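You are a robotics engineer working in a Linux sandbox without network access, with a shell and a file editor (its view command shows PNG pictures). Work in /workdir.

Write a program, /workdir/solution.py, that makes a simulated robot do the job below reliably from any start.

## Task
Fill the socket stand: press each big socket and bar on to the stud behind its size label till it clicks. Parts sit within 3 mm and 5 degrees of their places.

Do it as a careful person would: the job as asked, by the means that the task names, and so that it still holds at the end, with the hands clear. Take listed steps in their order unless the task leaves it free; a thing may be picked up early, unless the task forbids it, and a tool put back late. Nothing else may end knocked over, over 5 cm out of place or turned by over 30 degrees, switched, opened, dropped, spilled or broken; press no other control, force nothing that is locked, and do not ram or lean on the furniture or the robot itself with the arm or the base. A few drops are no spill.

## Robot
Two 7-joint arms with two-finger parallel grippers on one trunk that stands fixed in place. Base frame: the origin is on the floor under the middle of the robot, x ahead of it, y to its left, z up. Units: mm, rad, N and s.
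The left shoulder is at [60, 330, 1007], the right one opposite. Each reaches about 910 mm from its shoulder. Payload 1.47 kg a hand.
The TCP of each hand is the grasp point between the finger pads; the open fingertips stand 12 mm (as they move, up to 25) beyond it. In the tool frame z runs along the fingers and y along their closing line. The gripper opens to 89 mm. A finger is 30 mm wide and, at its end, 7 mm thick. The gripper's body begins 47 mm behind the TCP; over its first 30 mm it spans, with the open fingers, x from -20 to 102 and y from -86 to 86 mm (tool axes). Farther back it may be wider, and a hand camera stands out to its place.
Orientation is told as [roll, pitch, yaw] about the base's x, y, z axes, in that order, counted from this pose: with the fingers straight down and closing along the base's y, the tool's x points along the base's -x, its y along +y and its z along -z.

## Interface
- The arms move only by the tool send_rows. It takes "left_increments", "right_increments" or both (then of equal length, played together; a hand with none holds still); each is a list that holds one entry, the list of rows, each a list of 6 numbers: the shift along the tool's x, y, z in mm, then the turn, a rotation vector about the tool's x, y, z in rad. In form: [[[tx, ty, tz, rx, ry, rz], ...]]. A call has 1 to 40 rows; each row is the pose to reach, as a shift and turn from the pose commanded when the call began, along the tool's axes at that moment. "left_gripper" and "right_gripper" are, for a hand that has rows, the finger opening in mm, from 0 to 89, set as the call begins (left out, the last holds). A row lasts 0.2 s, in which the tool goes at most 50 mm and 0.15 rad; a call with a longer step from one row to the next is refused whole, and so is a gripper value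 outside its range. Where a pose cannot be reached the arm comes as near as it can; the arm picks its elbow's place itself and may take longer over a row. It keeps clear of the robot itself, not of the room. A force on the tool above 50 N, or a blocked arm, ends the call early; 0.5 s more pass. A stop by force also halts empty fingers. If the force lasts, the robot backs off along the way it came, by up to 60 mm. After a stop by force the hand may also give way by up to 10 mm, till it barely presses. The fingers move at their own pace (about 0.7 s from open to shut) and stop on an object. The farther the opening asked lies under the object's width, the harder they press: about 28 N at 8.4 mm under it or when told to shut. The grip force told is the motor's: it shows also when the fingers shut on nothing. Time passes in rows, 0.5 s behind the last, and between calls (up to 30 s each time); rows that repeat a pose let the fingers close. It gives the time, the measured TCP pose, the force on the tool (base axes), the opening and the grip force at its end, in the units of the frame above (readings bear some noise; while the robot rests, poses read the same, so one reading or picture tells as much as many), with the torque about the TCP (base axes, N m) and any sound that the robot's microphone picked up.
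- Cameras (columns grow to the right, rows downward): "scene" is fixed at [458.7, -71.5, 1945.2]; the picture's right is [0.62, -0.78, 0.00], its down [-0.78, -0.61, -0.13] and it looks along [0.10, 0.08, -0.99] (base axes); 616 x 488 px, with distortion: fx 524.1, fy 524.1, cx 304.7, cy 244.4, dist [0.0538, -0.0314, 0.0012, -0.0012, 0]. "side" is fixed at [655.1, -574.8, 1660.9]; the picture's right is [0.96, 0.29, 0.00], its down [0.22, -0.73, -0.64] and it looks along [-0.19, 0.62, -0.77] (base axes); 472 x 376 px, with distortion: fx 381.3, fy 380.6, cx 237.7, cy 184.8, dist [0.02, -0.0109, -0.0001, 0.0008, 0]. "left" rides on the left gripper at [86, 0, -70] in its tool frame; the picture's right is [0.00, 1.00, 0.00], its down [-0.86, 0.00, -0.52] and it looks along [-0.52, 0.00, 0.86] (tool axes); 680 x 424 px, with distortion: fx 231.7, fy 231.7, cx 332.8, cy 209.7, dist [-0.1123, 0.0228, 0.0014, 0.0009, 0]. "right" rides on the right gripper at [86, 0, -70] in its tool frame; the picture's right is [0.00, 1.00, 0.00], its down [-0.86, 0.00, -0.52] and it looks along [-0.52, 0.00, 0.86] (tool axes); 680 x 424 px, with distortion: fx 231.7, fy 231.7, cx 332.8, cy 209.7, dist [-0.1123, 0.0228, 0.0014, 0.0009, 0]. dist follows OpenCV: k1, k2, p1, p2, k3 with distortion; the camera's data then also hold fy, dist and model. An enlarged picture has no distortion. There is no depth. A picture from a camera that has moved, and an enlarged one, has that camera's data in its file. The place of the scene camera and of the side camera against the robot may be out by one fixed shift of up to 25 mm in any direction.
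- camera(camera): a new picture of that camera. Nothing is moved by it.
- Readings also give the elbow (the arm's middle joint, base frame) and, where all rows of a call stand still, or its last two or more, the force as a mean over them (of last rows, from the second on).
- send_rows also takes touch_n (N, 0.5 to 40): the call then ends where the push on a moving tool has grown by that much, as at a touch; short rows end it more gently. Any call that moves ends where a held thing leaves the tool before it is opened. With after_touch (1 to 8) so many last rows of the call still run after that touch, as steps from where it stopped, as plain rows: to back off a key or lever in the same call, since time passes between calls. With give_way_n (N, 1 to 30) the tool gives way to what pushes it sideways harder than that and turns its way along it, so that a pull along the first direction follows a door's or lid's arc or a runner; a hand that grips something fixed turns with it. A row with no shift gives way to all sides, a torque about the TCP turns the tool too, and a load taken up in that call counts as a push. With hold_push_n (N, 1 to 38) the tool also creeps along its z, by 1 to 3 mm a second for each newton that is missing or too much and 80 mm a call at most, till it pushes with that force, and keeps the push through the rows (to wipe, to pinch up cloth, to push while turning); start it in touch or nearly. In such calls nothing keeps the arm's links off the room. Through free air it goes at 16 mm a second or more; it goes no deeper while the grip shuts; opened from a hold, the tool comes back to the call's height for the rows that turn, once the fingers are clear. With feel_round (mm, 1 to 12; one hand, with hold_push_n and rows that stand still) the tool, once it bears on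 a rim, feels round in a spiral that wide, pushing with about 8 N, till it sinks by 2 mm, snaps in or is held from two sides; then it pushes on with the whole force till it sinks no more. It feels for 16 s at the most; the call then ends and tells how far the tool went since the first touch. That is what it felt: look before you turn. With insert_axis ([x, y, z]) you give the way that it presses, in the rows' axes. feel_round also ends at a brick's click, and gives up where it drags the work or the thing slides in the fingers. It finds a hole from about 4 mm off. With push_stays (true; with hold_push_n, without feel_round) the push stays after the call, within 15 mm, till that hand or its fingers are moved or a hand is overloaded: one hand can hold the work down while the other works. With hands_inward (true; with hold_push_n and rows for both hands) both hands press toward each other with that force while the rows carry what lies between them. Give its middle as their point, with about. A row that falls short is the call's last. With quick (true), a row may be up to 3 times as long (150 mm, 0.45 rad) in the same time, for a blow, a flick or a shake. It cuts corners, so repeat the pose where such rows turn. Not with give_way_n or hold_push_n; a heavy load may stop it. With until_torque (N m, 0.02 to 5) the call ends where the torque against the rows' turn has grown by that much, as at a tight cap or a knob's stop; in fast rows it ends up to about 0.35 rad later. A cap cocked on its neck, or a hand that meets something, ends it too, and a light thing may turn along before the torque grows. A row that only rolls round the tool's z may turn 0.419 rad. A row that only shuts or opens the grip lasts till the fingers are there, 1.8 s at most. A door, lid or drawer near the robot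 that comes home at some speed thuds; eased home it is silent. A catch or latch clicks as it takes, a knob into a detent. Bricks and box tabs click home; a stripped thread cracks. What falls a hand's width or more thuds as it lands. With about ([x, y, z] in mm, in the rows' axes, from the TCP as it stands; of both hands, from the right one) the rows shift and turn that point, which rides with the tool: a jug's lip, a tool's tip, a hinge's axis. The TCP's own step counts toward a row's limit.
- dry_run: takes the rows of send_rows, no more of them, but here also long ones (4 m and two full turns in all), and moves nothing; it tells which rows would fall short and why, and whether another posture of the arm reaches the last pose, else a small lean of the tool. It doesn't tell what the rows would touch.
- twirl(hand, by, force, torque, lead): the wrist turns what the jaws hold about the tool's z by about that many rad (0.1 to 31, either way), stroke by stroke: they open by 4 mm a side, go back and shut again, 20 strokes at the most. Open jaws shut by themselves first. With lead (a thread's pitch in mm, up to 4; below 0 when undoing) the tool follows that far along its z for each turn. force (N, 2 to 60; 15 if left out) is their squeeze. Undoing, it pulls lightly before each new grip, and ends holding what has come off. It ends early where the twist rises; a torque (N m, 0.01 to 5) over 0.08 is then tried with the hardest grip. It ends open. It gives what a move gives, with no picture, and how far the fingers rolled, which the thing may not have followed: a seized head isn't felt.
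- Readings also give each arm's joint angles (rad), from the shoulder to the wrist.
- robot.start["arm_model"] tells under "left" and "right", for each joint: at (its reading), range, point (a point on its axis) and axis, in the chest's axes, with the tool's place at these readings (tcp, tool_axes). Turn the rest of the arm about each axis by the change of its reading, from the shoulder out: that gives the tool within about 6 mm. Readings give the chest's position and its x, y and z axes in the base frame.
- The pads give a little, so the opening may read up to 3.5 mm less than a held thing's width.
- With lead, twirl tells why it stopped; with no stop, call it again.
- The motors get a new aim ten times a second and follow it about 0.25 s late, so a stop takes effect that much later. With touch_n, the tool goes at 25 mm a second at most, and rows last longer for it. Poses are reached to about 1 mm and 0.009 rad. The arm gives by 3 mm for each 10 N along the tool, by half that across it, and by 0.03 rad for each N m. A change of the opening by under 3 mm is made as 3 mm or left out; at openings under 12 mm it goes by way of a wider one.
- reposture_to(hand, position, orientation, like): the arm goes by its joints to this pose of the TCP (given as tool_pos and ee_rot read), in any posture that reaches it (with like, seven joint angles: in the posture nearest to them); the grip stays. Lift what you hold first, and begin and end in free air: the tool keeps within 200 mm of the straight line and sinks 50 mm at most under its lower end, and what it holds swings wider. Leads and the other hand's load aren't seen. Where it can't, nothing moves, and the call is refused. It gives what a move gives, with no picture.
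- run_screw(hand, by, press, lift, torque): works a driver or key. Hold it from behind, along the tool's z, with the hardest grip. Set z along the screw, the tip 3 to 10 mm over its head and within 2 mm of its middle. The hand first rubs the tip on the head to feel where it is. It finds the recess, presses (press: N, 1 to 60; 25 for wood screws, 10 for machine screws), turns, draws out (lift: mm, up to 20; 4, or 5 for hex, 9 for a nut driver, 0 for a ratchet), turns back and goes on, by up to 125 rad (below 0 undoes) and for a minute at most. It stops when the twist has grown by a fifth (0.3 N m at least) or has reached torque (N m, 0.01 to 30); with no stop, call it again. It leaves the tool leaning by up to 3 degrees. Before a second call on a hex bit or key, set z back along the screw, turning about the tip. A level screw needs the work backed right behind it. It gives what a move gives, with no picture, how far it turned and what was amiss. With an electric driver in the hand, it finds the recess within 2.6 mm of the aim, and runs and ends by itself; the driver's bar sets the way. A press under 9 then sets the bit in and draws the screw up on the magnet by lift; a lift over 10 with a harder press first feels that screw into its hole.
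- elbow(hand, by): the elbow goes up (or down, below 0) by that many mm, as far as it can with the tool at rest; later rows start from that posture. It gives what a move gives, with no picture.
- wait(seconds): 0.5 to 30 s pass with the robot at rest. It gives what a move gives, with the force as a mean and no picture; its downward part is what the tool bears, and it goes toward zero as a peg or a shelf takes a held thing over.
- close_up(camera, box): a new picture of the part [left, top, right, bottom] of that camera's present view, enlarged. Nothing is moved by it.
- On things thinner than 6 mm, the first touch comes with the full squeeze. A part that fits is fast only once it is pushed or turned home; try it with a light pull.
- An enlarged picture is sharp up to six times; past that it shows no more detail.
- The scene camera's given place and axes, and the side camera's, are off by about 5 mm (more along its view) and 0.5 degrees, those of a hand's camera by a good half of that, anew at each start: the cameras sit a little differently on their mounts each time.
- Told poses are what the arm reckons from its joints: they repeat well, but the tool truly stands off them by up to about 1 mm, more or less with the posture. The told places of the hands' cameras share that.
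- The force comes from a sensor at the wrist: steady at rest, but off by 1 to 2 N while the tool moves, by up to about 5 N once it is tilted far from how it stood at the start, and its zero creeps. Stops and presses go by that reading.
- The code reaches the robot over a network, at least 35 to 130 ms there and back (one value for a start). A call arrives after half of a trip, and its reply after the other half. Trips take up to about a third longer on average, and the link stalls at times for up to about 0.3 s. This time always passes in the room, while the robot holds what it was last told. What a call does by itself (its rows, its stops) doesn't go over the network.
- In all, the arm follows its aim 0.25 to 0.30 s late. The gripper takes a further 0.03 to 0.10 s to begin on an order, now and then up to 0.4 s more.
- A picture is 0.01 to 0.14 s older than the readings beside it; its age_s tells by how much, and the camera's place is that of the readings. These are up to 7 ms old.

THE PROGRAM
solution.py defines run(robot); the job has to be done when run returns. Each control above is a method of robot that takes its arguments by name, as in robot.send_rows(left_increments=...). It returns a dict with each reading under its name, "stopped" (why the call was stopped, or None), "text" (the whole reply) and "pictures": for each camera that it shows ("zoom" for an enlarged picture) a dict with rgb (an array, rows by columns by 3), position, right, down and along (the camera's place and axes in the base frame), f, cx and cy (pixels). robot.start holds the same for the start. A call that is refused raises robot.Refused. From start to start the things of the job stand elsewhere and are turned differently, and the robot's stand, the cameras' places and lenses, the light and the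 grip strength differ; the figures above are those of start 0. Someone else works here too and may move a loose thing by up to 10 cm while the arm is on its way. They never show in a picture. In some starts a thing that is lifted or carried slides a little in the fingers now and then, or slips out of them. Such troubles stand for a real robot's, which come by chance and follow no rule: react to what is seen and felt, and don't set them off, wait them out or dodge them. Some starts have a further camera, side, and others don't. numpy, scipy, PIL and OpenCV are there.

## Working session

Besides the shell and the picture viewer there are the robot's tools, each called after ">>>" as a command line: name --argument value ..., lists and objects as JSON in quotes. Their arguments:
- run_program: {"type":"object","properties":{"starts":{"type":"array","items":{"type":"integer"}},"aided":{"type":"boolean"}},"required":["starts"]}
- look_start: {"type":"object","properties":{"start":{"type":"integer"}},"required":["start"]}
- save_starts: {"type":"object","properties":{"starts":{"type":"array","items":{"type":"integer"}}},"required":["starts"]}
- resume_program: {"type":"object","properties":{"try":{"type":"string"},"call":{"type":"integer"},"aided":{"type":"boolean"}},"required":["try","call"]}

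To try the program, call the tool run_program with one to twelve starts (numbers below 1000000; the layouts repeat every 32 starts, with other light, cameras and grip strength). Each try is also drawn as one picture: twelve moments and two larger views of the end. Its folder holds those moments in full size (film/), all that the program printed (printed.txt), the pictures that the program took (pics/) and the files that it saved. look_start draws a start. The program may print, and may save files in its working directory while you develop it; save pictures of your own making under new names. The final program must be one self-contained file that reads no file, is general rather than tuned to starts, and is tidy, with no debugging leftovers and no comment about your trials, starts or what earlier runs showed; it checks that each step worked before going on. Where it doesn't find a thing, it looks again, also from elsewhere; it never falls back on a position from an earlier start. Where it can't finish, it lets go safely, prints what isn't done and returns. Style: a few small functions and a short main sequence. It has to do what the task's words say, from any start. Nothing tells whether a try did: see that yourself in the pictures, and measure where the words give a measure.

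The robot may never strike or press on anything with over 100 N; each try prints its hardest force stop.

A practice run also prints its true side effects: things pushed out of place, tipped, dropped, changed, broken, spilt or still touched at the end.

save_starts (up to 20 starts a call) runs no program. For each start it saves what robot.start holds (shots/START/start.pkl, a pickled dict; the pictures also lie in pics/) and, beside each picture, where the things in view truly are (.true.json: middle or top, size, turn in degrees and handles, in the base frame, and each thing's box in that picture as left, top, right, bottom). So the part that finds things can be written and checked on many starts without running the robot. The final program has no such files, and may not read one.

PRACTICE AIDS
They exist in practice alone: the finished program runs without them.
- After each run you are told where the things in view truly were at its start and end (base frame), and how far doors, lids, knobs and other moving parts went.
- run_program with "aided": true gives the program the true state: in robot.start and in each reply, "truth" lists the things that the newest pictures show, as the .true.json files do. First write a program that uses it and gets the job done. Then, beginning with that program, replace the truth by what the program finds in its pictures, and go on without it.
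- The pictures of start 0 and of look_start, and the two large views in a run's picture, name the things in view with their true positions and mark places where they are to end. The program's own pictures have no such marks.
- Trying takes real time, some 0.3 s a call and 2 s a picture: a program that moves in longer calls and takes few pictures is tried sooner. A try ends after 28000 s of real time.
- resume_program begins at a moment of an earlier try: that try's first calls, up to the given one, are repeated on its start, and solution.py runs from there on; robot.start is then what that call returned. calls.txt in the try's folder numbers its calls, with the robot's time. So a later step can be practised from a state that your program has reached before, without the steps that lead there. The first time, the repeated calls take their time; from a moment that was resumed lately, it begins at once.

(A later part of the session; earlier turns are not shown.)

>>> run_program --starts '[0,4]' --aided true

```text
start 0: the program ran to its end; ended at 386 s after 282 calls; force stops 0; side effects: none; picture: runs/012_start0/film.png
truly, at the start (base frame, mm): socket stand middle [626.0, 72.0, 916.0], turned -84.0 degrees; short ten millimetre socket middle [589.0, 294.0, 919.0], turned -76.0 degrees; short twelve millimetre socket middle [553.0, 392.0, 919.0], turned -72.0 degrees; short thirteen millimetre socket middle [621.0, -245.0, 919.0], turned -71.0 degrees; short fourteen millimetre socket middle [574.0, -182.0, 911.0], turned 74.0 degrees; short fifteen millimetre socket middle [493.0, -142.0, 919.0], turned -128.0 degrees; short seventeen millimetre socket middle [675.0, -254.0, 919.0], turned -133.0 degrees; short nineteen millimetre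 socket middle [518.0, 304.0, 919.0], turned -95.0 degrees; short twenty-two millimetre socket middle [611.0, 349.0, 919.0], turned -86.0 degrees; deep thirteen millimetre socket middle [652.0, -185.0, 938.0], turned -87.0 degrees; deep seventeen millimetre socket middle [688.0, 326.0, 938.0], turned -91.0 degrees; deep nineteen millimetre socket middle [561.0, 450.0, 913.0], turned -49.0 degrees; deep twenty-one millimetre socket middle [644.0, 300.0, 938.0], turned -84.0 degrees; deep twenty-four millimetre socket middle [681.0, 430.0, 938.0], turned -94.0 degrees; short half-inch bar middle [762.0, -290.0, 937.0], turned -75.0 degrees; long half-inch bar middle [572.0, -272.0, 962.0], turned -64.0 degrees
truly, at the end (base frame, mm): socket stand middle [626.0, 72.0, 916.0], turned -84.0 degrees; short ten millimetre socket middle [585.0, 222.0, 939.0], turned -82.0 degrees; short twelve millimetre socket middle [589.0, 179.0, 939.0], turned -176.0 degrees; short thirteen millimetre socket middle [594.0, 135.0, 939.0], turned 95.0 degrees; short fourteen millimetre socket middle [492.0, -180.0, 911.0], turned -133.0 degrees; short fifteen millimetre socket middle [603.0, 47.0, 939.0], turned -83.0 degrees; short seventeen millimetre socket middle [607.0, 4.0, 939.0], turned -84.0 degrees; short nineteen millimetre socket middle [612.0, -40.0, 939.0], turned -174.0 degrees; short twenty-two millimetre socket middle [611.0, 349.0, 919.0], turned -86.0 degrees; deep thirteen millimetre socket middle [652.0, -185.0, 938.0], turned -87.0 degrees; deep seventeen millimetre socket middle [688.0, 326.0, 938.0], turned -91.0 degrees; deep nineteen millimetre socket middle [561.0, 450.0, 913.0], turned -49.0 degrees; deep twenty-one millimetre socket middle [644.0, 300.0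, 938.0], turned -84.0 degrees; deep twenty-four millimetre socket middle [681.0, 430.0, 938.0], turned -94.0 degrees; short half-inch bar middle [762.0, -290.0, 937.0], turned -75.0 degrees; long half-inch bar middle [572.0, -272.0, 962.0], turned -64.0 degrees
tand True [626.   73.2 899.1 276.1] labels 3 held (array([  0.4,  -1.1, -19.2]), 0, np.float64(-0.0))
   touch at 10.4 F [0.9 4.4 4.7]
      #198 [610.3 -38.8 967.6] F [2.  1.7 2.6] gap 26.4  
      #199 [610.5 -38.7 965.9] F [1.4 2.  3.6] gap 26.4  
      #200 [610.2 -38.6 963.4] F [1.4 3.  4.5] gap 26.4  
      #201 [610.3 -38.6 962.6] F [0.3 3.9 6.8] gap 26.4  
      #202 [610.4 -38.7 961.8] F [-1.   4.8  9.8] gap 26.4  
      #203 [610.6 -38.9 957.3] F [2.7 1.9 8. ] gap 26.0  snap
      #204 [610.6 -38.9 957.3] F [ 5.6 -0.4 -0.8] gap 26.0  
   let go F [ 5.6 -0.4 -0.8] z 957.3
== 22 #206 t=290
22 is not where it was
survey #254 t=344: 14(L); 22; 13 deep; 17 deep; 19 deep(L); 21 deep; 24 deep; bar 75; bar 125;
== 14 #254 t=344
   seen 14 [ 568.9 -199.8  910.7] lying 75 err [-0.2  0.6 -0.3] yaw 16.0 tilt 90
   plan right [ 573.2 -183.8  927.2   75.2    0. ] -> [ 517.7 -180.8  927.2   20.     0. ] bench
   picked #265 gap 22.0 err [ 0.8 -1.6 -0.3] yaw 23.0 tilt 90 dz -0.5
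   let go F [-0.8 -0.1  0. ] z 926.7
== 14 #269 t=371
   seen 14 [ 497.9 -176.2  910.7] lying 23 err [ 0.4  1.2 -0.3] yaw -21.0 tilt 90
   plan right [ 527.4 -163.8  931.4   22.9  -30. ] -> [509.7 322.1 931.7  60.   60. ] bench
      #279 [ 548.9 -155.6  931.1] F [-0.9  0.   0.2] gap 0.0 stopped in row 1 (right hand): the held thing left the tool; the comma 
the fingers did not close on 14
Traceback (most recent call last):
  File "solution.py", line 932, in run
    advance(cell, part)
    ~~~~~~~^^^^^^^^^^^^
  File "solution.py", line 914, in advance
    pick(cell, arm, part, grasp)
    ~~~~^^^^^^^^^^^^^^^^^^^^^^^^
  File "solution.py", line 977, in g
    r=f(*a,**k)
  File "solution.py", line 853, in pick
    raise Setback(f'the fingers did not close on {part.name}')
<run_path>.Setback: the fingers did not close on 14

During handling of the above exception, another exception occurred:

Traceback (most recent call last):
  File "solution.py", line 1012, in run
    try: _run(_spy)
         ~~~~^^^^^^
  File "solution.py", line 941, in run
    survey(cell, sweep(cell))
                 ~~~~~^^^^^^
  File "solution.py", line 651, in sweep
    arm.go(raised(arm.pose, max(cell.bench + 190 - arm.pose[2], 0)))
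    ~~~~~~^^^^^^^^^^^^^^^^^^^^^^^^^^^^^^^^^^^^^^^^^^^^^^^^^^^^^^^^^^
  File "solution.py", line 444, in go
    raise Setback(f'the {self.side} arm was stopped: {stopped}')
<run_path>.Setback: the right arm was stopped: out of reach

END calls 282 pics 69 clock 386 cpu 22 low elbow 1141

start 4: the program ran to its end; ended at 405 s after 288 calls; force stops 0; side effects: none; picture: runs/012_start4/film.png
truly, at the start (base frame, mm): socket stand middle [555.0, 130.0, 916.0], turned -90.0 degrees; short ten millimetre socket middle [663.0, 286.0, 919.0], turned -99.0 degrees; short twelve millimetre socket middle [483.0, 424.0, 919.0], turned -99.0 degrees; short thirteen millimetre socket middle [513.0, -177.0, 919.0], turned -76.0 degrees; short fourteen millimetre socket middle [599.0, -97.0, 919.0], turned -86.0 degrees; short fifteen millimetre socket middle [493.0, -113.0, 919.0], turned -78.0 degrees; short seventeen millimetre socket middle [569.0, -194.0, 919.0], turned -88.0 degrees; short nineteen millimetre socket middle [513.0, 359.0, 919.0], turned -78.0 degrees; short twenty-two millimetre socket middle [568.0, 397.0, 915.0], turned -115.0 degrees; deep thirteen millimetre socket middle [776.0, -10.0, 938.0], turned -124.0 degrees; deep seventeen millimetre socket middle [647.0, 417.0, 912.0], turned -179.0 degrees; deep nineteen millimetre socket middle [541.0, 471.0, 938.0], turned -71.0 degrees; deep twenty-one millimetre socket middle [690.0, 369.0, 938.0], turned -75.0 degrees; deep twenty-four millimetre socket middle [680.0, 483.0, 938.0], turned -56.0 degrees; short half-inch bar middle [643.0, -190.0, 910.0], turned 120.0 degrees; long half-inch bar middle [697.0, -70.0, 962.0], turned -95.0 degrees
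truly, at the end (base frame, mm): socket stand middle [555.0, 130.0, 916.0], turned -90.0 degrees; short ten millimetre socket middle [529.0, 284.0, 939.0], turned -178.0 degrees; short twelve millimetre socket middle [529.0, 240.0, 939.0], turned -179.0 degrees; short thirteen millimetre socket middle [529.0, 196.0, 939.0], turned -90.0 degrees; short fourteen millimetre socket middle [529.0, 152.0, 939.0], turned -88.0 degrees; short fifteen millimetre socket middle [529.0, 108.0, 939.0], turned -91.0 degrees; short seventeen millimetre socket middle [529.0, 64.0, 939.0], turned -1.0 degrees; short nineteen millimetre socket middle [529.0, 21.0, 939.0], turned 179.0 degrees; short twenty-two millimetre socket middle [548.0, 441.0, 915.0], turned 120.0 degrees; deep thirteen millimetre socket middle [776.0, -10.0, 938.0], turned -124.0 degrees; deep seventeen millimetre socket middle [647.0, 417.0, 912.0], turned -179.0 degrees; deep nineteen millimetre socket middle [541.0, 471.0, 938.0], turned -71.0 degrees; deep twenty-one millimetre socket middle [690.0, 369.0, 938.0], turned -75.0 degrees; deep twenty-four millimetre socket middle [680.0, 483.0, 938.0], turned -56.0 degrees; short half-inch bar middle [643.0, -190.0, 910.0], turned 120.0 degrees; long half-inch bar middle [697.0, -70.0, 962.0], turned -95.0 degrees
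 ] -> [528.2  21.5 957.7 -66.6   0. ] STUD
   picked #211 gap 26.4 err [ 0.4  0.2 -0.8] yaw -0.5 tilt 0 dz 1.7
   stand True [555.3 131.3 898.6 270.1] labels 4 held (array([ -0.1,   0.9, -21.5]), 0, np.float64(-0.0))
   touch at 12.6 F [-0.2 -0.3 -0.5]
      #216 [529.2  21.1 969.1] F [-2.5  0.3  2.7] gap 26.4  
      #217 [529.2  21.  967.2] F [-3.9  1.4  5.3] gap 26.4  
      #218 [528.9  20.7 965.8] F [-3.5  0.1  7.1] gap 26.4  
      #219 [529.   20.3 964.3] F [-2.3  0.4  9.3] gap 26.4  
      #220 [528.9  20.4 963.1] F [-2.9  0.5 11.8] gap 26.4  
      #221 [529.3  19.9 959.4] F [-2.4 -1.  10.8] gap 26.4  snap
      #222 [529.3  19.9 959.4] F [ 1.  -4.4 -0.9] gap 26.4  
   let go F [ 1.  -4.4 -0.9] z 959.4
== 22 #224 t=318
   seen 22 [577.6 418.3 914.2] lying -119 err [ 0.5  4.6 -0.8] yaw 25.0 tilt 90
   plan left [569.7 403.8 926.7  61.4   0. ] -> [521.2 557.9 926.7 -60.    0. ] bench
the fingers did not close on 22
survey #276 t=380: 22(L); 13 deep; 17 deep(L); 19 deep; 21 deep; 24 deep; bar 75(L); bar 125;
   SURVEY BAD bar 75 err [-5.3 -3.2  0.2] yaw -30.0 tilt 94
== 13 deep #276 t=380
   seen 13 deep [775.7 -10.9 899.2]  err [-0.3 -0.9 -0.3] yaw 0.5 tilt 0
   plan left [775.7 -10.9 977.2 -25.   30. ] -> [596.3 281.4 996.6   8.6  30. ] STUD
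13 deep is gone
Traceback (most recent call last):
  File "solution.py", line 932, in run
    advance(cell, part)
    ~~~~~~~^^^^^^^^^^^^
  File "solution.py", line 914, in advance
    pick(cell, arm, part, grasp)
    ~~~~^^^^^^^^^^^^^^^^^^^^^^^^
  File "solution.py", line 977, in g
    r=f(*a,**k)
  File "solution.py", line 845, in pick
    raise Setback(f'{part.name} is gone')
<run_path>.Setback: 13 deep is gone

During handling of the above exception, another exception occurred:

Traceback (most recent call last):
  File "solution.py", line 1012, in run
    try: _run(_spy)
         ~~~~^^^^^^
  File "solution.py", line 941, in run
    survey(cell, sweep(cell))
                 ~~~~~^^^^^^
  File "solution.py", line 650, in sweep
    cell.make_room(arm)
    ~~~~~~~~~~~~~~^^^^^
  File "solution.py", line 600, in make_room
    other.go([raised(other.pose, max(self.bench + 190 - other.pose[2], 0)), other.rest])
    ~~~~~~~~^^^^^^^^^^^^^^^^^^^^^^^^^^^^^^^^^^^^^^^^^^^^^^^^^^^^^^^^^^^^^^^^^^^^^^^^^^^^
  File "solution.py", line 444, in go
    raise Setback(f'the {self.side} arm was stopped: {stopped}')
<run_path>.Setback: the left arm was stopped: out of reach

END calls 288 pics 70 clock 405 cpu 23 low elbow 1112
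```

```bash
cd /workdir; grep -v "^      #" runs/012_start0/printed.txt | head -64 | cut -c1-170; echo; grep "snap\|touch at\|picked\|let go" runs/012_start4/printed.txt | cut -c1-120|head -30
```

```text
stand [array([627.3,  73.9, 898.7, 276.3]), array([627.3,  72.6, 900.8, 276.2])] mounts [array([-1.7,  0.9, -3.1,  0.2, -0.2,  0.2]), array([-0.4,  0.1, -2.2, -0.2, -0.2,
survey #61 t=83: 10; 12; 13; 14(L); 15; 17; 19; 22; 13 deep; 17 deep; 19 deep(L); 21 deep; 24 deep; bar 75; bar 125;
== 10 #61 t=83
   seen 10 [589.3 295.8 899.7]  err [ 0.3  1.8 -0.3] yaw -1.0 tilt 0
   plan left [589.3 295.8 938.7 -40.    0. ] -> [583.9 224.1 957.7 -46.7   0. ] STUD
   picked #71 gap 21.7 err [-1.6  0.6 -0.3] yaw -1.0 tilt 0 dz -0.1
   stand True [627.1  73.8 898.8 276.4] labels 3 held (array([  1.2,  -1.7, -19.5]), 0, np.float64(1.0))
   touch at 11.0 F [ 0.2  0.1 -0.4]
   let go F [ 2.  -1.   0.8] z 958.2
== 12 #84 t=118
   seen 12 [551.7 393.2 899.7]  err [-1.3  1.2 -0.3] yaw 0.5 tilt 0
   plan left [551.7 393.2 938.7  45.    0. ] -> [588.3 180.1 957.8 -57.1   0. ] STUD
   picked #94 gap 22.0 err [ 0.9  0.1 -0.3] yaw 0.5 tilt 0 dz 0.6
   stand True [626.8  73.4 899.  276.2] labels 4 held (array([  0.2,   0.6, -20.3]), 1, np.float64(-0.0))
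   touch at 12.0 F [ 0.5  0.5 -0.6]
   let go F [ 2.6 -2.4  0.6] z 958.9
== 13 #107 t=149
   seen 13 [ 621.9 -243.6  899.7]  err [ 0.9  1.4 -0.3] yaw 0.5 tilt 0
   plan right [ 621.9 -243.6  938.7  -85.    20. ] -> [593.6 135.4 959.8  81.7  20. ] STUD
   picked #118 gap 21.7 err [ 0.1  0.2 -0.3] yaw 0.5 tilt 0 dz 1.0
   stand True [627.9  71.8 900.8 276.3] labels 6 held (array([  0.3,   0.9, -21.4]), 0, np.float64(-1.0))
   touch at 10.1 F [ 0.1  0.7 -0.2]
   let go F [ 3.4  3.4 -0.7] z 952.4
== 15 #135 t=189
   seen 15 [ 493.5 -142.7  899.7]  err [ 0.5 -0.7 -0.3] yaw 1.0 tilt 0
   plan left [ 493.5 -142.7  938.7  -90.     0. ] -> [602.6  48.7 958.  -46.8   0. ] STUD
   picked #146 gap 21.7 err [ 2.8  1.6 -0.3] yaw -1.0 tilt 0 dz 1.3
   stand True [626.2  73.4 899.2 276.2] labels 4 held (array([  1.3,  -1.3, -21.3]), 0, np.float64(1.0))
   touch at 11.5 F [0.5 0.6 0.1]
   let go F [4.2 0.5 0.4] z 959.9
== 17 #158 t=222
   seen 17 [ 675.9 -252.7  899.7]  err [ 0.9  1.3 -0.3] yaw 1.0 tilt 0
   plan right [ 675.9 -252.7  938.7   45.    10. ] -> [608.6   3.2 959.8  93.3  10. ] STUD
   picked #169 gap 23.9 err [ 0.5 -0.6 -0.3] yaw 1.0 tilt 0 dz 0.4
   stand True [627.2  71.9 900.8 276.2] labels 3 held (array([  0.1,  -0.2, -20.6]), 0, np.float64(-1.0))
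   touch at 8.4 F [-0.2  0.1  0.5]
   let go F [ 1.  -1.3  0.3] z 959.0
== 19 #181 t=254
   seen 19 [518.6 306.  899.7]  err [ 0.6  2.  -0.3] yaw 0.5 tilt 0
   plan left [518.6 306.  938.7  25.   10. ] -> [611.5 -38.8 958.2 -54.3  10. ] STUD
   picked #192 gap 26.0 err [ 0.1 -0.4 -0.3] yaw 0.5 tilt 0 dz -0.8
   stand True [626.   73.2 899.1 276.1] labels 3 held (array([  0.4,  -1.1, -19.2]), 0, np.float64(-0.0))
   touch at 10.4 F [0.9 4.4 4.7]
   let go F [ 5.6 -0.4 -0.8] z 957.3
== 22 #206 t=290
22 is not where it was
survey #254 t=344: 14(L); 22; 13 deep; 17 deep; 19 deep(L); 21 deep; 24 deep; bar 75; bar 125;
== 14 #254 t=344
   seen 14 [ 568.9 -199.8  910.7] lying 75 err [-0.2  0.6 -0.3] yaw 16.0 tilt 90
   plan right [ 573.2 -183.8  927.2   75.2    0. ] -> [ 517.7 -180.8  927.2   20.     0. ] bench
   picked #265 gap 22.0 err [ 0.8 -1.6 -0.3] yaw 23.0 tilt 90 dz -0.5
   let go F [-0.8 -0.1  0. ] z 926.7
== 14 #269 t=371
   seen 14 [ 497.9 -176.2  910.7] lying 23 err [ 0.4  1.2 -0.3] yaw -21.0 tilt 90
   plan right [ 527.4 -163.8  931.4   22.9  -30. ] -> [509.7 322.1 931.7  60.   60. ] bench
the fingers did not close on 14
Traceback (most recent call last):
  File "solution.py", line 932, in run
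    advance(cell, part)
    ~~~~~~~^^^^^^^^^^^^
  File "solution.py", line 914, in advance
    pick(cell, arm, part, grasp)
    ~~~~^^^^^^^^^^^^^^^^^^^^^^^^
  File "solution.py", line 977, in g

   picked #71 gap 21.6 err [ 0.7 -0.4 -0.8] yaw 0.0 tilt 0 dz 0.4
   touch at 11.3 F [ 0.3  0.  -0.3]
      #81 [529.  283.6 958.2] F [-5.4 -3.1 10. ] gap 21.6  snap
   let go F [ 2.8 -3.9 -2.5] z 958.2
   picked #94 gap 21.9 err [-0.4  0.8 -0.8] yaw -1.5 tilt 0 dz 0.3
   touch at 9.8 F [ 0.3 -0.4  0.4]
      #103 [529.1 239.9 958.4] F [-4.5 -1.1 10.4] gap 21.9  snap
   let go F [ 0.1 -2.9  0.7] z 958.4
   picked #118 gap 21.6 err [-1.1  0.7 -0.8] yaw -0.5 tilt 0 dz 0.2
   touch at 10.9 F [ 0.  -2.3  0.4]
      #127 [528.1 197.4 958.2] F [-3.9 -2.   8. ] gap 21.6  snap
   let go F [ 0.1 -3.1  0.5] z 958.2
   picked #141 gap 21.6 err [ 0.4 -1.5 -0.8] yaw -0.5 tilt 0 dz 0.2
   touch at 9.2 F [ 0.7 -0.1 -0.2]
      #151 [528.4 151.4 957.5] F [-0.2 -2.6  9.9] gap 21.6  snap
   let go F [2.7 0.5 2. ] z 957.5
   picked #165 gap 21.6 err [-3.7 -1.5 -0.8] yaw 1.0 tilt 0 dz -0.7
   touch at 10.5 F [ 0.1 -0.8 -0.1]
      #174 [529.  108.1 957.6] F [-6.2 -1.6  8.9] gap 21.6  snap
   let go F [-3.2 -3.2  2.2] z 957.6
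   picked #188 gap 24.0 err [-0.8 -0.9 -0.8] yaw -0.5 tilt 0 dz -0.0
   touch at 8.1 F [0.  0.2 0. ]
      #197 [529.   64.1 957.9] F [-2.1 -0.6  7.3] gap 23.6  snap
   let go F [1.  2.3 0.2] z 957.9
   picked #211 gap 26.4 err [ 0.4  0.2 -0.8] yaw -0.5 tilt 0 dz 1.7
   touch at 12.6 F [-0.2 -0.3 -0.5]
      #221 [529.3  19.9 959.4] F [-2.4 -1.  10.8] gap 26.4  snap
   let go F [ 1.  -4.4 -0.9] z 959.4
```

View /workdir/runs/012_start0/film.png

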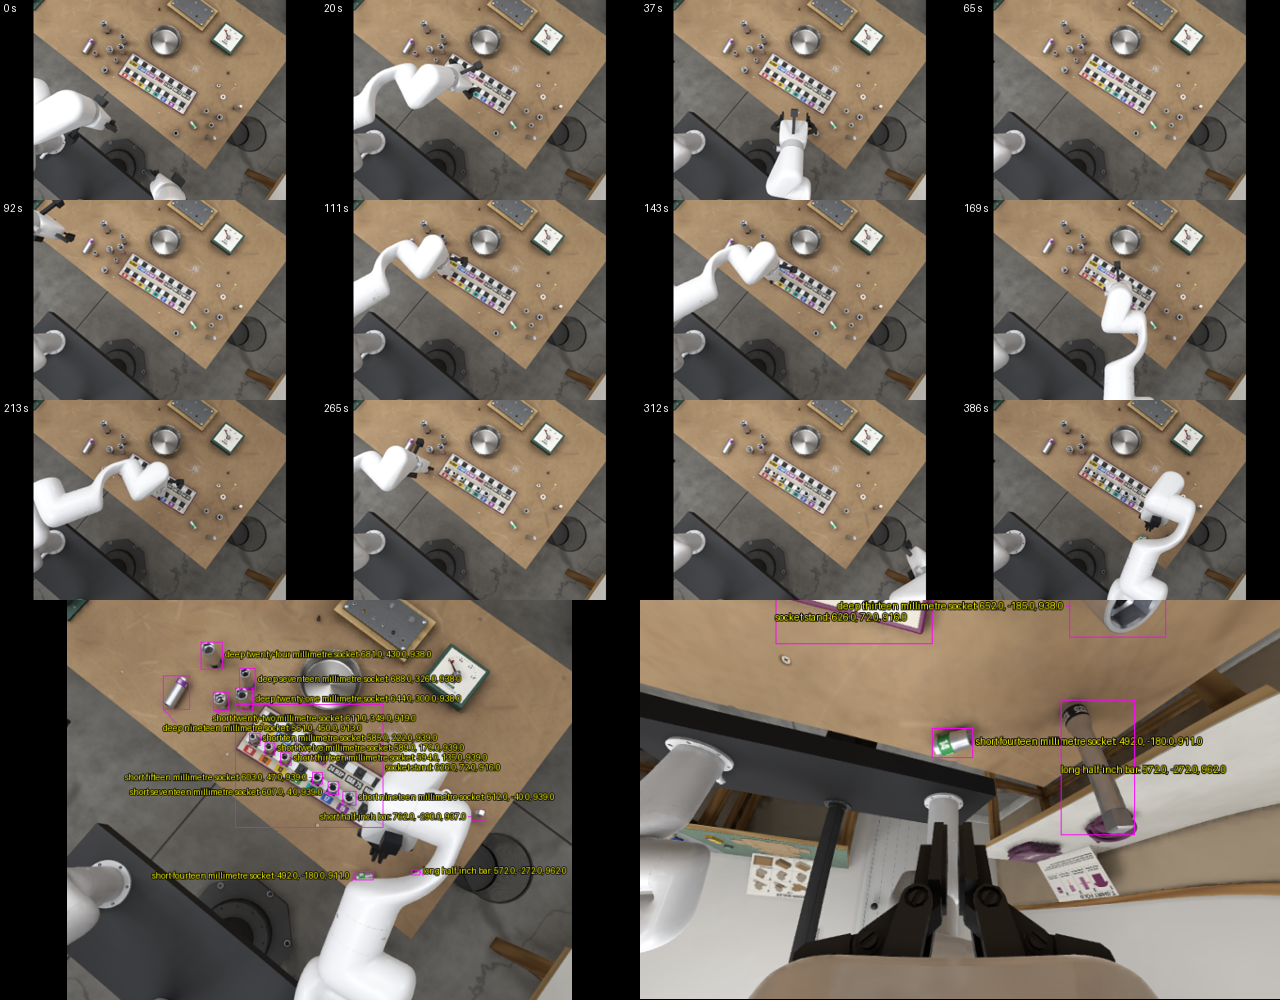

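```bash
cd /workdir; ls; wc -l src/*; cat src/a_head.py src/b_see.py
```

```text
__pycache__
dev
mk.sh
pics
runs
shots
solution.py
src
start0
tmp
  104 src/a_head.py
  225 src/b_see.py
  228 src/c_arm.py
  386 src/d_job.py
   72 src/z_debug.py
 1015 total
"""Fills the socket stand: finds each socket and bar, stands it up if it lies, and presses it on its stud.

Lengths are in mm and angles in degrees. A hand's pose is (x, y, z, yaw, pitch): yaw is the compass
direction of its camera side, and a positive pitch points the fingers that way.
"""
import re
from dataclasses import dataclass, replace

import cv2
import numpy as np
from scipy.optimize import least_squares
from scipy.spatial.transform import Rotation

UP = np.array([0., 0., 1.])

# The stand in its own frame: x along the rows, y from label to stud, z above the bench.
STAND_HALF = (186, 66)
LABEL_Z, SEAT_Z, STUD_Z = 12, 20, 33
LABEL_TO_STUD = 24.8

# Colour of a size band, as shares of red, green and blue relative to the bench's colour.
COLOURS = dict(red=(.53, .22, .25), orange=(.51, .33, .16), yellow=(.44, .42, .14), green=(.2, .48, .32),
               teal=(.13, .39, .48), blue=(.15, .26, .59), purple=(.315, .185, .5), pink=(.36, .255, .385))


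@dataclass(eq=False)
class Part:
    """A socket or bar. Its foot is the middle of its drive end, and its axis points away from that."""
    name: str
    colour: str
    length: float
    radius: float
    top_radius: float
    shoulder: float         # how far from the foot it keeps its full radius
    stud: tuple
    foot: np.ndarray = None
    axis: np.ndarray = None
    yaw: float = 0.         # direction of a flat of its square drive
    seated: bool = False
    setbacks: int = 0
    relays: int = 0

    def __post_init__(self):
        self.label = np.array([self.stud[0], self.stud[1] - LABEL_TO_STUD, LABEL_Z])
        self.label_half = 14 if self.length < 50 else 22

    @property
    def is_bar(self):
        return self.name.startswith('bar')

    @property
    def upright(self):
        return self.axis[2] > .7

    def radius_at(self, s):
        return np.interp(s, [self.shoulder, self.shoulder + 5], [self.radius, self.top_radius])


class Setback(Exception):
    """A step did not go as planned."""


class Blocked(Exception):
    """A step cannot be planned as things stand."""


def socket_set():
    short = [(10, 'red', 11, 7.5), (12, 'orange', 11, 8.8), (13, 'yellow', 11, 9.4), (14, 'green', 11, 10),
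             (15, 'teal', 11, 10.8), (17, 'blue', 12, 12), (19, 'purple', 13, 13), (22, 'white', 15, 15)]
    tall = [('13 deep', 'yellow', 77, 11, 9.7, 34), ('17 deep', 'blue', 77, 12, 12, 77),
            ('19 deep', 'purple', 77, 13, 13, 77), ('21 deep', 'pink', 77, 14, 14, 77),
            ('24 deep', 'black', 77, 16, 16, 77), ('bar 75', 'black', 75, 11, 8.3, 25),
            ('bar 125', 'black', 125, 11, 8.3, 25)]
    return ([Part(str(size), colour, 38, radius, top, 22, (44 * k - 154, -26.7))
             for k, (size, colour, radius, top) in enumerate(short)]
            + [Part(*row, (50 * k - 150, 41.3)) for k, row in enumerate(tall)])


def wrap(angle, period=360):
    return (angle + period / 2) % period - period / 2


def heading(yaw):
    yaw = np.radians(yaw)
    return np.stack([np.cos(yaw), np.sin(yaw), 0 * yaw], -1)


def azimuth(v):
    return np.degrees(np.arctan2(v[..., 1], v[..., 0]))


def unit(v):
    return v / (np.linalg.norm(v, axis=-1, keepdims=True) + 1e-9)


def lattice(*ranges):
    """All combinations of the given values, along the last axis."""
    return np.stack(np.meshgrid(*ranges, indexing='ij'), -1).astype(float)


def placed(frame, points):
    """Points given in the frame (x, y, z, yaw), in base coordinates."""
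    return np.asarray(points, float) @ np.array([heading(frame[3]), heading(frame[3] + 90), UP]) + frame[:3]


# ---------------------------------------------------------------- seeing

class View:
    """An undistorted picture, with its camera's place corrected by the mount (shift, rotation vector)."""

    def __init__(self, picture, mount=np.zeros(6)):
        self.picture, self.maps = picture, {}
        rgb = picture['rgb'].astype(np.float32) + 1
        pixels = rgb[::4, ::4].reshape(-1, 3)
        wood = np.abs(np.log(pixels[:, [0, 2]] / pixels[:, 1:2]) - (.2, -.31)).max(1) < .11
        self.rgb = rgb
        self.relative = rgb / (np.median(pixels[wood], 0) if wood.mean() > .03 else np.float32((165, 135, 100)))
        self.remount(mount)

    def remount(self, mount):
        axes = np.array([self.picture[name] for name in ('right', 'down', 'along')])
        self.eye = self.picture['position'] + mount[:3] @ axes
        self.axes = Rotation.from_rotvec(mount[3:], degrees=True).as_matrix() @ axes
        return self

    def project(self, points):
        seen = (points - self.eye) @ self.axes.T
        return seen[..., :2] / np.maximum(seen[..., 2:], 1) * self.picture['f'] + (self.picture['cx'], self.picture['cy'])

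    def shows(self, points):
        pixel = self.project(points)
        return ((pixel > 5) & (pixel < np.array(self.rgb.shape[1::-1]) - 5)).all(-1)

    def sample(self, image, points):
        """The image's values at a two-dimensional array of points; NaN outside the picture."""
        return cv2.remap(image, self.project(points).astype(np.float32), None, cv2.INTER_LINEAR,
                         borderValue=(np.nan,) * 3)

    def likeness(self, kind):
        """How much each pixel looks like bench, metal or a band's colour, from 0 to 1."""
        if kind not in self.maps:
            light = self.relative.mean(2)
            shares = self.relative / (3 * light[..., None])
            if kind == 'bench':
                like = np.minimum(2 - np.linalg.norm(shares - 1 / 3, axis=2) / .025, 5 * light - 2)
            elif kind == 'metal':
                like = (shares[..., 2] - shares[..., 0]) / .16
            elif kind == 'black':
                like = (.65 - light) / .35
            elif kind == 'white':  # told by its black digits
                size = round(self.picture['f'] / 75) | 1
                paper = cv2.morphologyEx(light, cv2.MORPH_CLOSE, np.ones((size, size)))
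                ink = (1 - light / paper) * (paper > .75) * (self.likeness('metal') > .25)
                like = 3 * cv2.GaussianBlur(ink, None, size / 3.5)
            else:
                greys = np.linspace((.333, .333, .333), (.257, .313, .43), 5)
                near = {name: 1 - np.linalg.norm(shares - np.float32(colour), axis=2)
                        / np.linalg.norm(greys - colour, axis=1).min() for name, colour in COLOURS.items()}
                nearest = np.max(list(near.values()), 0)
                self.maps.update({name: np.float32(np.clip(1.15 * like, 0, 1) * np.where(like < nearest, .3, 1))
                                  for name, like in near.items()})
                return self.maps[kind]
            self.maps[kind] = np.clip(like, 0, 1).astype(np.float32)
        return self.maps[kind]


def edges(part, upright, width, count):
    """A part's visible edges as (likeness, points just inside, points just outside).

    Their x points towards the camera and their z along the part.
    """
    def arc(radius, s, half):
        return heading(np.linspace(-half, half, count)) * radius + s * UP

    def flanks(start, end, grow):
        s = np.repeat(np.linspace(start, end, count // 2), 2)
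        return np.c_[0 * s, (part.radius_at(s) + grow) * np.resize([1, -1], len(s)), s]

    def band(grow):
        along = grow * (1.5 if upright else 1)
        return np.vstack([arc(part.radius, 6 - along, 55), arc(part.radius, 20 + along, 55), flanks(9, 17, grow)])

    found = [(part.colour, band(-width), band(width))]
    if part.colour == 'white':
        found = [('white', arc(part.radius, 13, 45), arc(part.radius, 2, 45))]
    if upright:
        rim = 6.5 if part.is_bar else part.top_radius
        return found + [('metal', *(arc(rim + grow, part.length, 180 - 180 / count) for grow in (-width, width)))]
    return found + [('metal', *(flanks(23, part.length - 3, grow - .7) for grow in (-width, width))),
                    ('metal', arc(3, part.length - 6, 180), arc(3, part.length + 9, 180))]


def match(views, part, feet, axes, width, count=8):
    """How well the views show the part at each of the poses: the geometric mean of its edges' contrasts."""
    model = edges(part, axes[0, 2] > .7, width, count)
    total, weight = np.zeros((len(model), len(feet))), np.full((len(model), len(feet)), .1)
    for view in views:
        seen = np.flatnonzero(view.shows(feet + 13 * axes))
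        if not len(seen):
            continue
        foot, axis = feet[seen], axes[seen]
        side = np.cross(axis, unit(view.eye - foot))
        slant = np.minimum(np.linalg.norm(side, axis=1) / .5, 1)
        frames = np.stack([np.cross(unit(side), axis), unit(side), axis], 1)
        for k, (kind, inner, outer) in enumerate(model):
            inside, outside = (view.sample(view.likeness(kind), foot[:, None] + points @ frames)
                               for points in (inner, outer))
            contrast = inside - outside
            trust = np.isfinite(contrast).mean(1) * (1 if kind == 'metal' else slant ** 2)
            total[k, seen] += trust * np.nan_to_num(contrast).mean(1)
            weight[k, seen] += trust
    return np.maximum(total / weight, .01).prod(0) ** (1 / len(model))


def climb(score, start, spread, widths):
    """Maximises score(candidates, width) by random search in a shrinking range; gives (value, best)."""
    random, best = np.random.default_rng(0), np.array(start, float)
    for step, width in enumerate(widths):
        tries = best + random.normal(size=(40 * len(best), len(best))) * np.array(spread) * .65 ** step
        tries[0] = best
        values = score(tries, width)
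        best = tries[np.argsort(-values)[:3]].mean(0)
    return score(best[None], widths[-1])[0], best


def resting(part, spots, bench):
    """Feet and axes of a part whose band is over the spots: (x, y) if it stands, (x, y, heading) if it lies."""
    if spots.shape[1] == 2:
        return np.c_[spots, np.full(len(spots), bench)], np.tile(UP, (len(spots), 1))
    axes = heading(spots[:, 2])
    return np.c_[spots[:, :2], np.full(len(spots), bench + part.radius)] - 13 * axes, axes


def sightings(views, part, spots, bench, widths, most):
    """The best few separate poses of a part near the spots, as (score, part, foot, axis)."""
    def score(tries, width):
        return match(views, part, *resting(part, tries, bench), width, 8 if len(tries) > 200 else 16)

    found, values = [], score(spots, 2.5) if len(spots) else np.zeros(1)
    while len(found) < most and values.max() > .1:
        start = spots[values.argmax()]
        values[np.linalg.norm(spots[:, :2] - start[:2], axis=1) < 15] = 0
        value, best = climb(score, start, (2, 2, 6)[:len(start)], widths)
        foot, axis = resting(part, best[None], bench)
        found.append((value * (1 if len(best) == 2 else .75), part, foot[0], axis[0]))
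    return found


def overhead(views, kind, points, blur=0):
    """A map of a likeness at the points, averaged over the views that show them."""
    layers = np.array([view.sample(cv2.GaussianBlur(view.likeness(kind), None, blur + .1), points) for view in views])
    return np.nansum(layers, 0) / np.maximum(np.isfinite(layers).sum(0), 1)


def core(part, foot, axis):
    return foot + np.linspace(6, part.length - 6, 12)[:, None] * axis


def overlap(a, b):
    """Whether two (part, foot, axis) would fill the same space."""
    return np.linalg.norm(core(*a)[:, None] - core(*b), axis=2).min() < 16


def with_headings(spots):
    return np.c_[np.repeat(spots, 24, 0), np.tile(np.arange(0, 360, 15), len(spots))]


def read_digits(view, part, foot, axis):
    """The direction of a flat of an upright part's square, from the digits printed over each, and how sure it is."""
    angles = azimuth(view.eye - foot) + np.arange(-60, 61)
    tilt = Rotation.from_rotvec(np.cross(UP, axis))
    points = foot + tilt.apply(heading(angles)) * part.radius + np.linspace(7, 19, 25)[:, None, None] * axis
    band = np.nan_to_num(view.sample(np.log(view.rgb.mean(2)), points))
    ink = np.abs(band - cv2.blur((band[:1] + band[-1:]) / 2, (21, 1))).max(0)
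    ink = np.minimum(ink, np.percentile(ink, 75))
    tries = lattice(np.arange(0, 90, .5), np.arange(16, 36, 2)).reshape(-1, 2)
    blocks = np.clip((tries[:, 1:] - np.abs(wrap(angles - tries[:, :1], 90))) / 3 + .5, 0, 1)
    fit = unit(blocks - blocks.mean(1, keepdims=True)) @ unit(ink - ink.mean())
    return tries[fit.argmax(), 0] + .5, fit.max()


def rough_stand(view, parts, near, reach, yaws):
    """The stand's frame to a few mm, by matching a drawing of it within reach of a point."""
    drawing = np.full((124, 44, 3), (1.3, 1.5, 1.8), np.float32)
    x, y = np.moveaxis(lattice(np.arange(-184.5, 186, 3), np.arange(-64.5, 66, 3)), 2, 0)
    for part in parts:
        paint = {'black': .7, 'white': 1.5}.get(part.colour) or 3.3 * np.array(COLOURS[part.colour])
        drawing[(abs(x - part.label[0]) < part.label_half) & (abs(y - part.label[1]) < 9)] = paint
        drawing[(abs(x - part.stud[0]) < 12) & (abs(y - part.stud[1]) < 12)] = .35
    drawing[(abs(x) > 183) | (abs(y) > 63)] = (.7, .35, .7)
    area = lattice(*(np.arange(1.5 - half - reach, half + reach, 3) for half in STAND_HALF), [LABEL_Z])[:, :, 0]
    found = []
    for yaw in yaws:
        seen = np.nan_to_num(view.sample(view.relative, placed([*near[:3], yaw], area)), nan=1)
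        fit = cv2.matchTemplate(seen, drawing, cv2.TM_CCOEFF_NORMED)
        shift = 3 * np.array(np.unravel_index(fit.argmax(), fit.shape)) - reach
        found.append((fit.max(), np.r_[placed([*near[:3], yaw], [*shift, 0]), yaw]))
    return max(found, key=lambda f: f[0])


def find_labels(view, parts, stand, reach=6):
    """Pairs of a label's middle in the stand's frame and the pixel where the view shows it, found by its edges."""
    ink, pairs = view.rgb.min(2), []
    shifts = lattice(*[np.arange(-reach, reach + .1, .25)] * 2, [0]).reshape(-1, 1, 3)
    for part in parts:
        half = part.label_half
        sides = np.array([[(x, y, 0) for y in np.linspace(-6, 4, 8)] for x in (-half, half)]
                         + [[(x, -9, 0) for x in np.linspace(3 - half, half - 3, 8)]]) + part.label
        outward = np.array([[(-.7, 0, 0)], [(.7, 0, 0)], [(0, -.7, 0)]])
        if part.colour in ('white', 'pink') or not view.shows(placed(stand, sides)).all():
            continue
        paper, paint = (view.sample(ink, placed(stand, shifts + (sides + way * outward).reshape(-1, 3))) for way in (1, -1))
        steps = np.nan_to_num((paper - paint) / (paper + paint + 20)).clip(1e-3).reshape(-1, 3, 8)
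        fit = np.exp(np.log(steps).mean((1, 2)))
        best = shifts[fit.argmax(), 0]
        peak = (fit > .85 * fit.max()) & (np.abs(shifts[:, 0] - best).max(1) < 1)
        inside = placed(stand, sides - 1.6 * outward + best)
        colours = {name: np.nan_to_num(view.sample(view.likeness(name), inside)).mean() for name in [*COLOURS, 'black']}
        if fit.max() > .07 and np.abs(best).max() < reach and max(colours, key=colours.get) == part.colour:
            pairs.append((part.label, view.project(placed(stand, part.label + shifts[peak, 0].mean(0)))))
    return pairs


def label_errors(view, pairs, stand):
    """By how many mm each label is seen off the place that this frame of the stand gives it."""
    points = placed(stand, [label for label, _ in pairs])
    scale = np.linalg.norm(points - view.eye, axis=1, keepdims=True) / view.picture['f']
    return ((view.project(points) - [pixel for _, pixel in pairs]) * scale).ravel()
```

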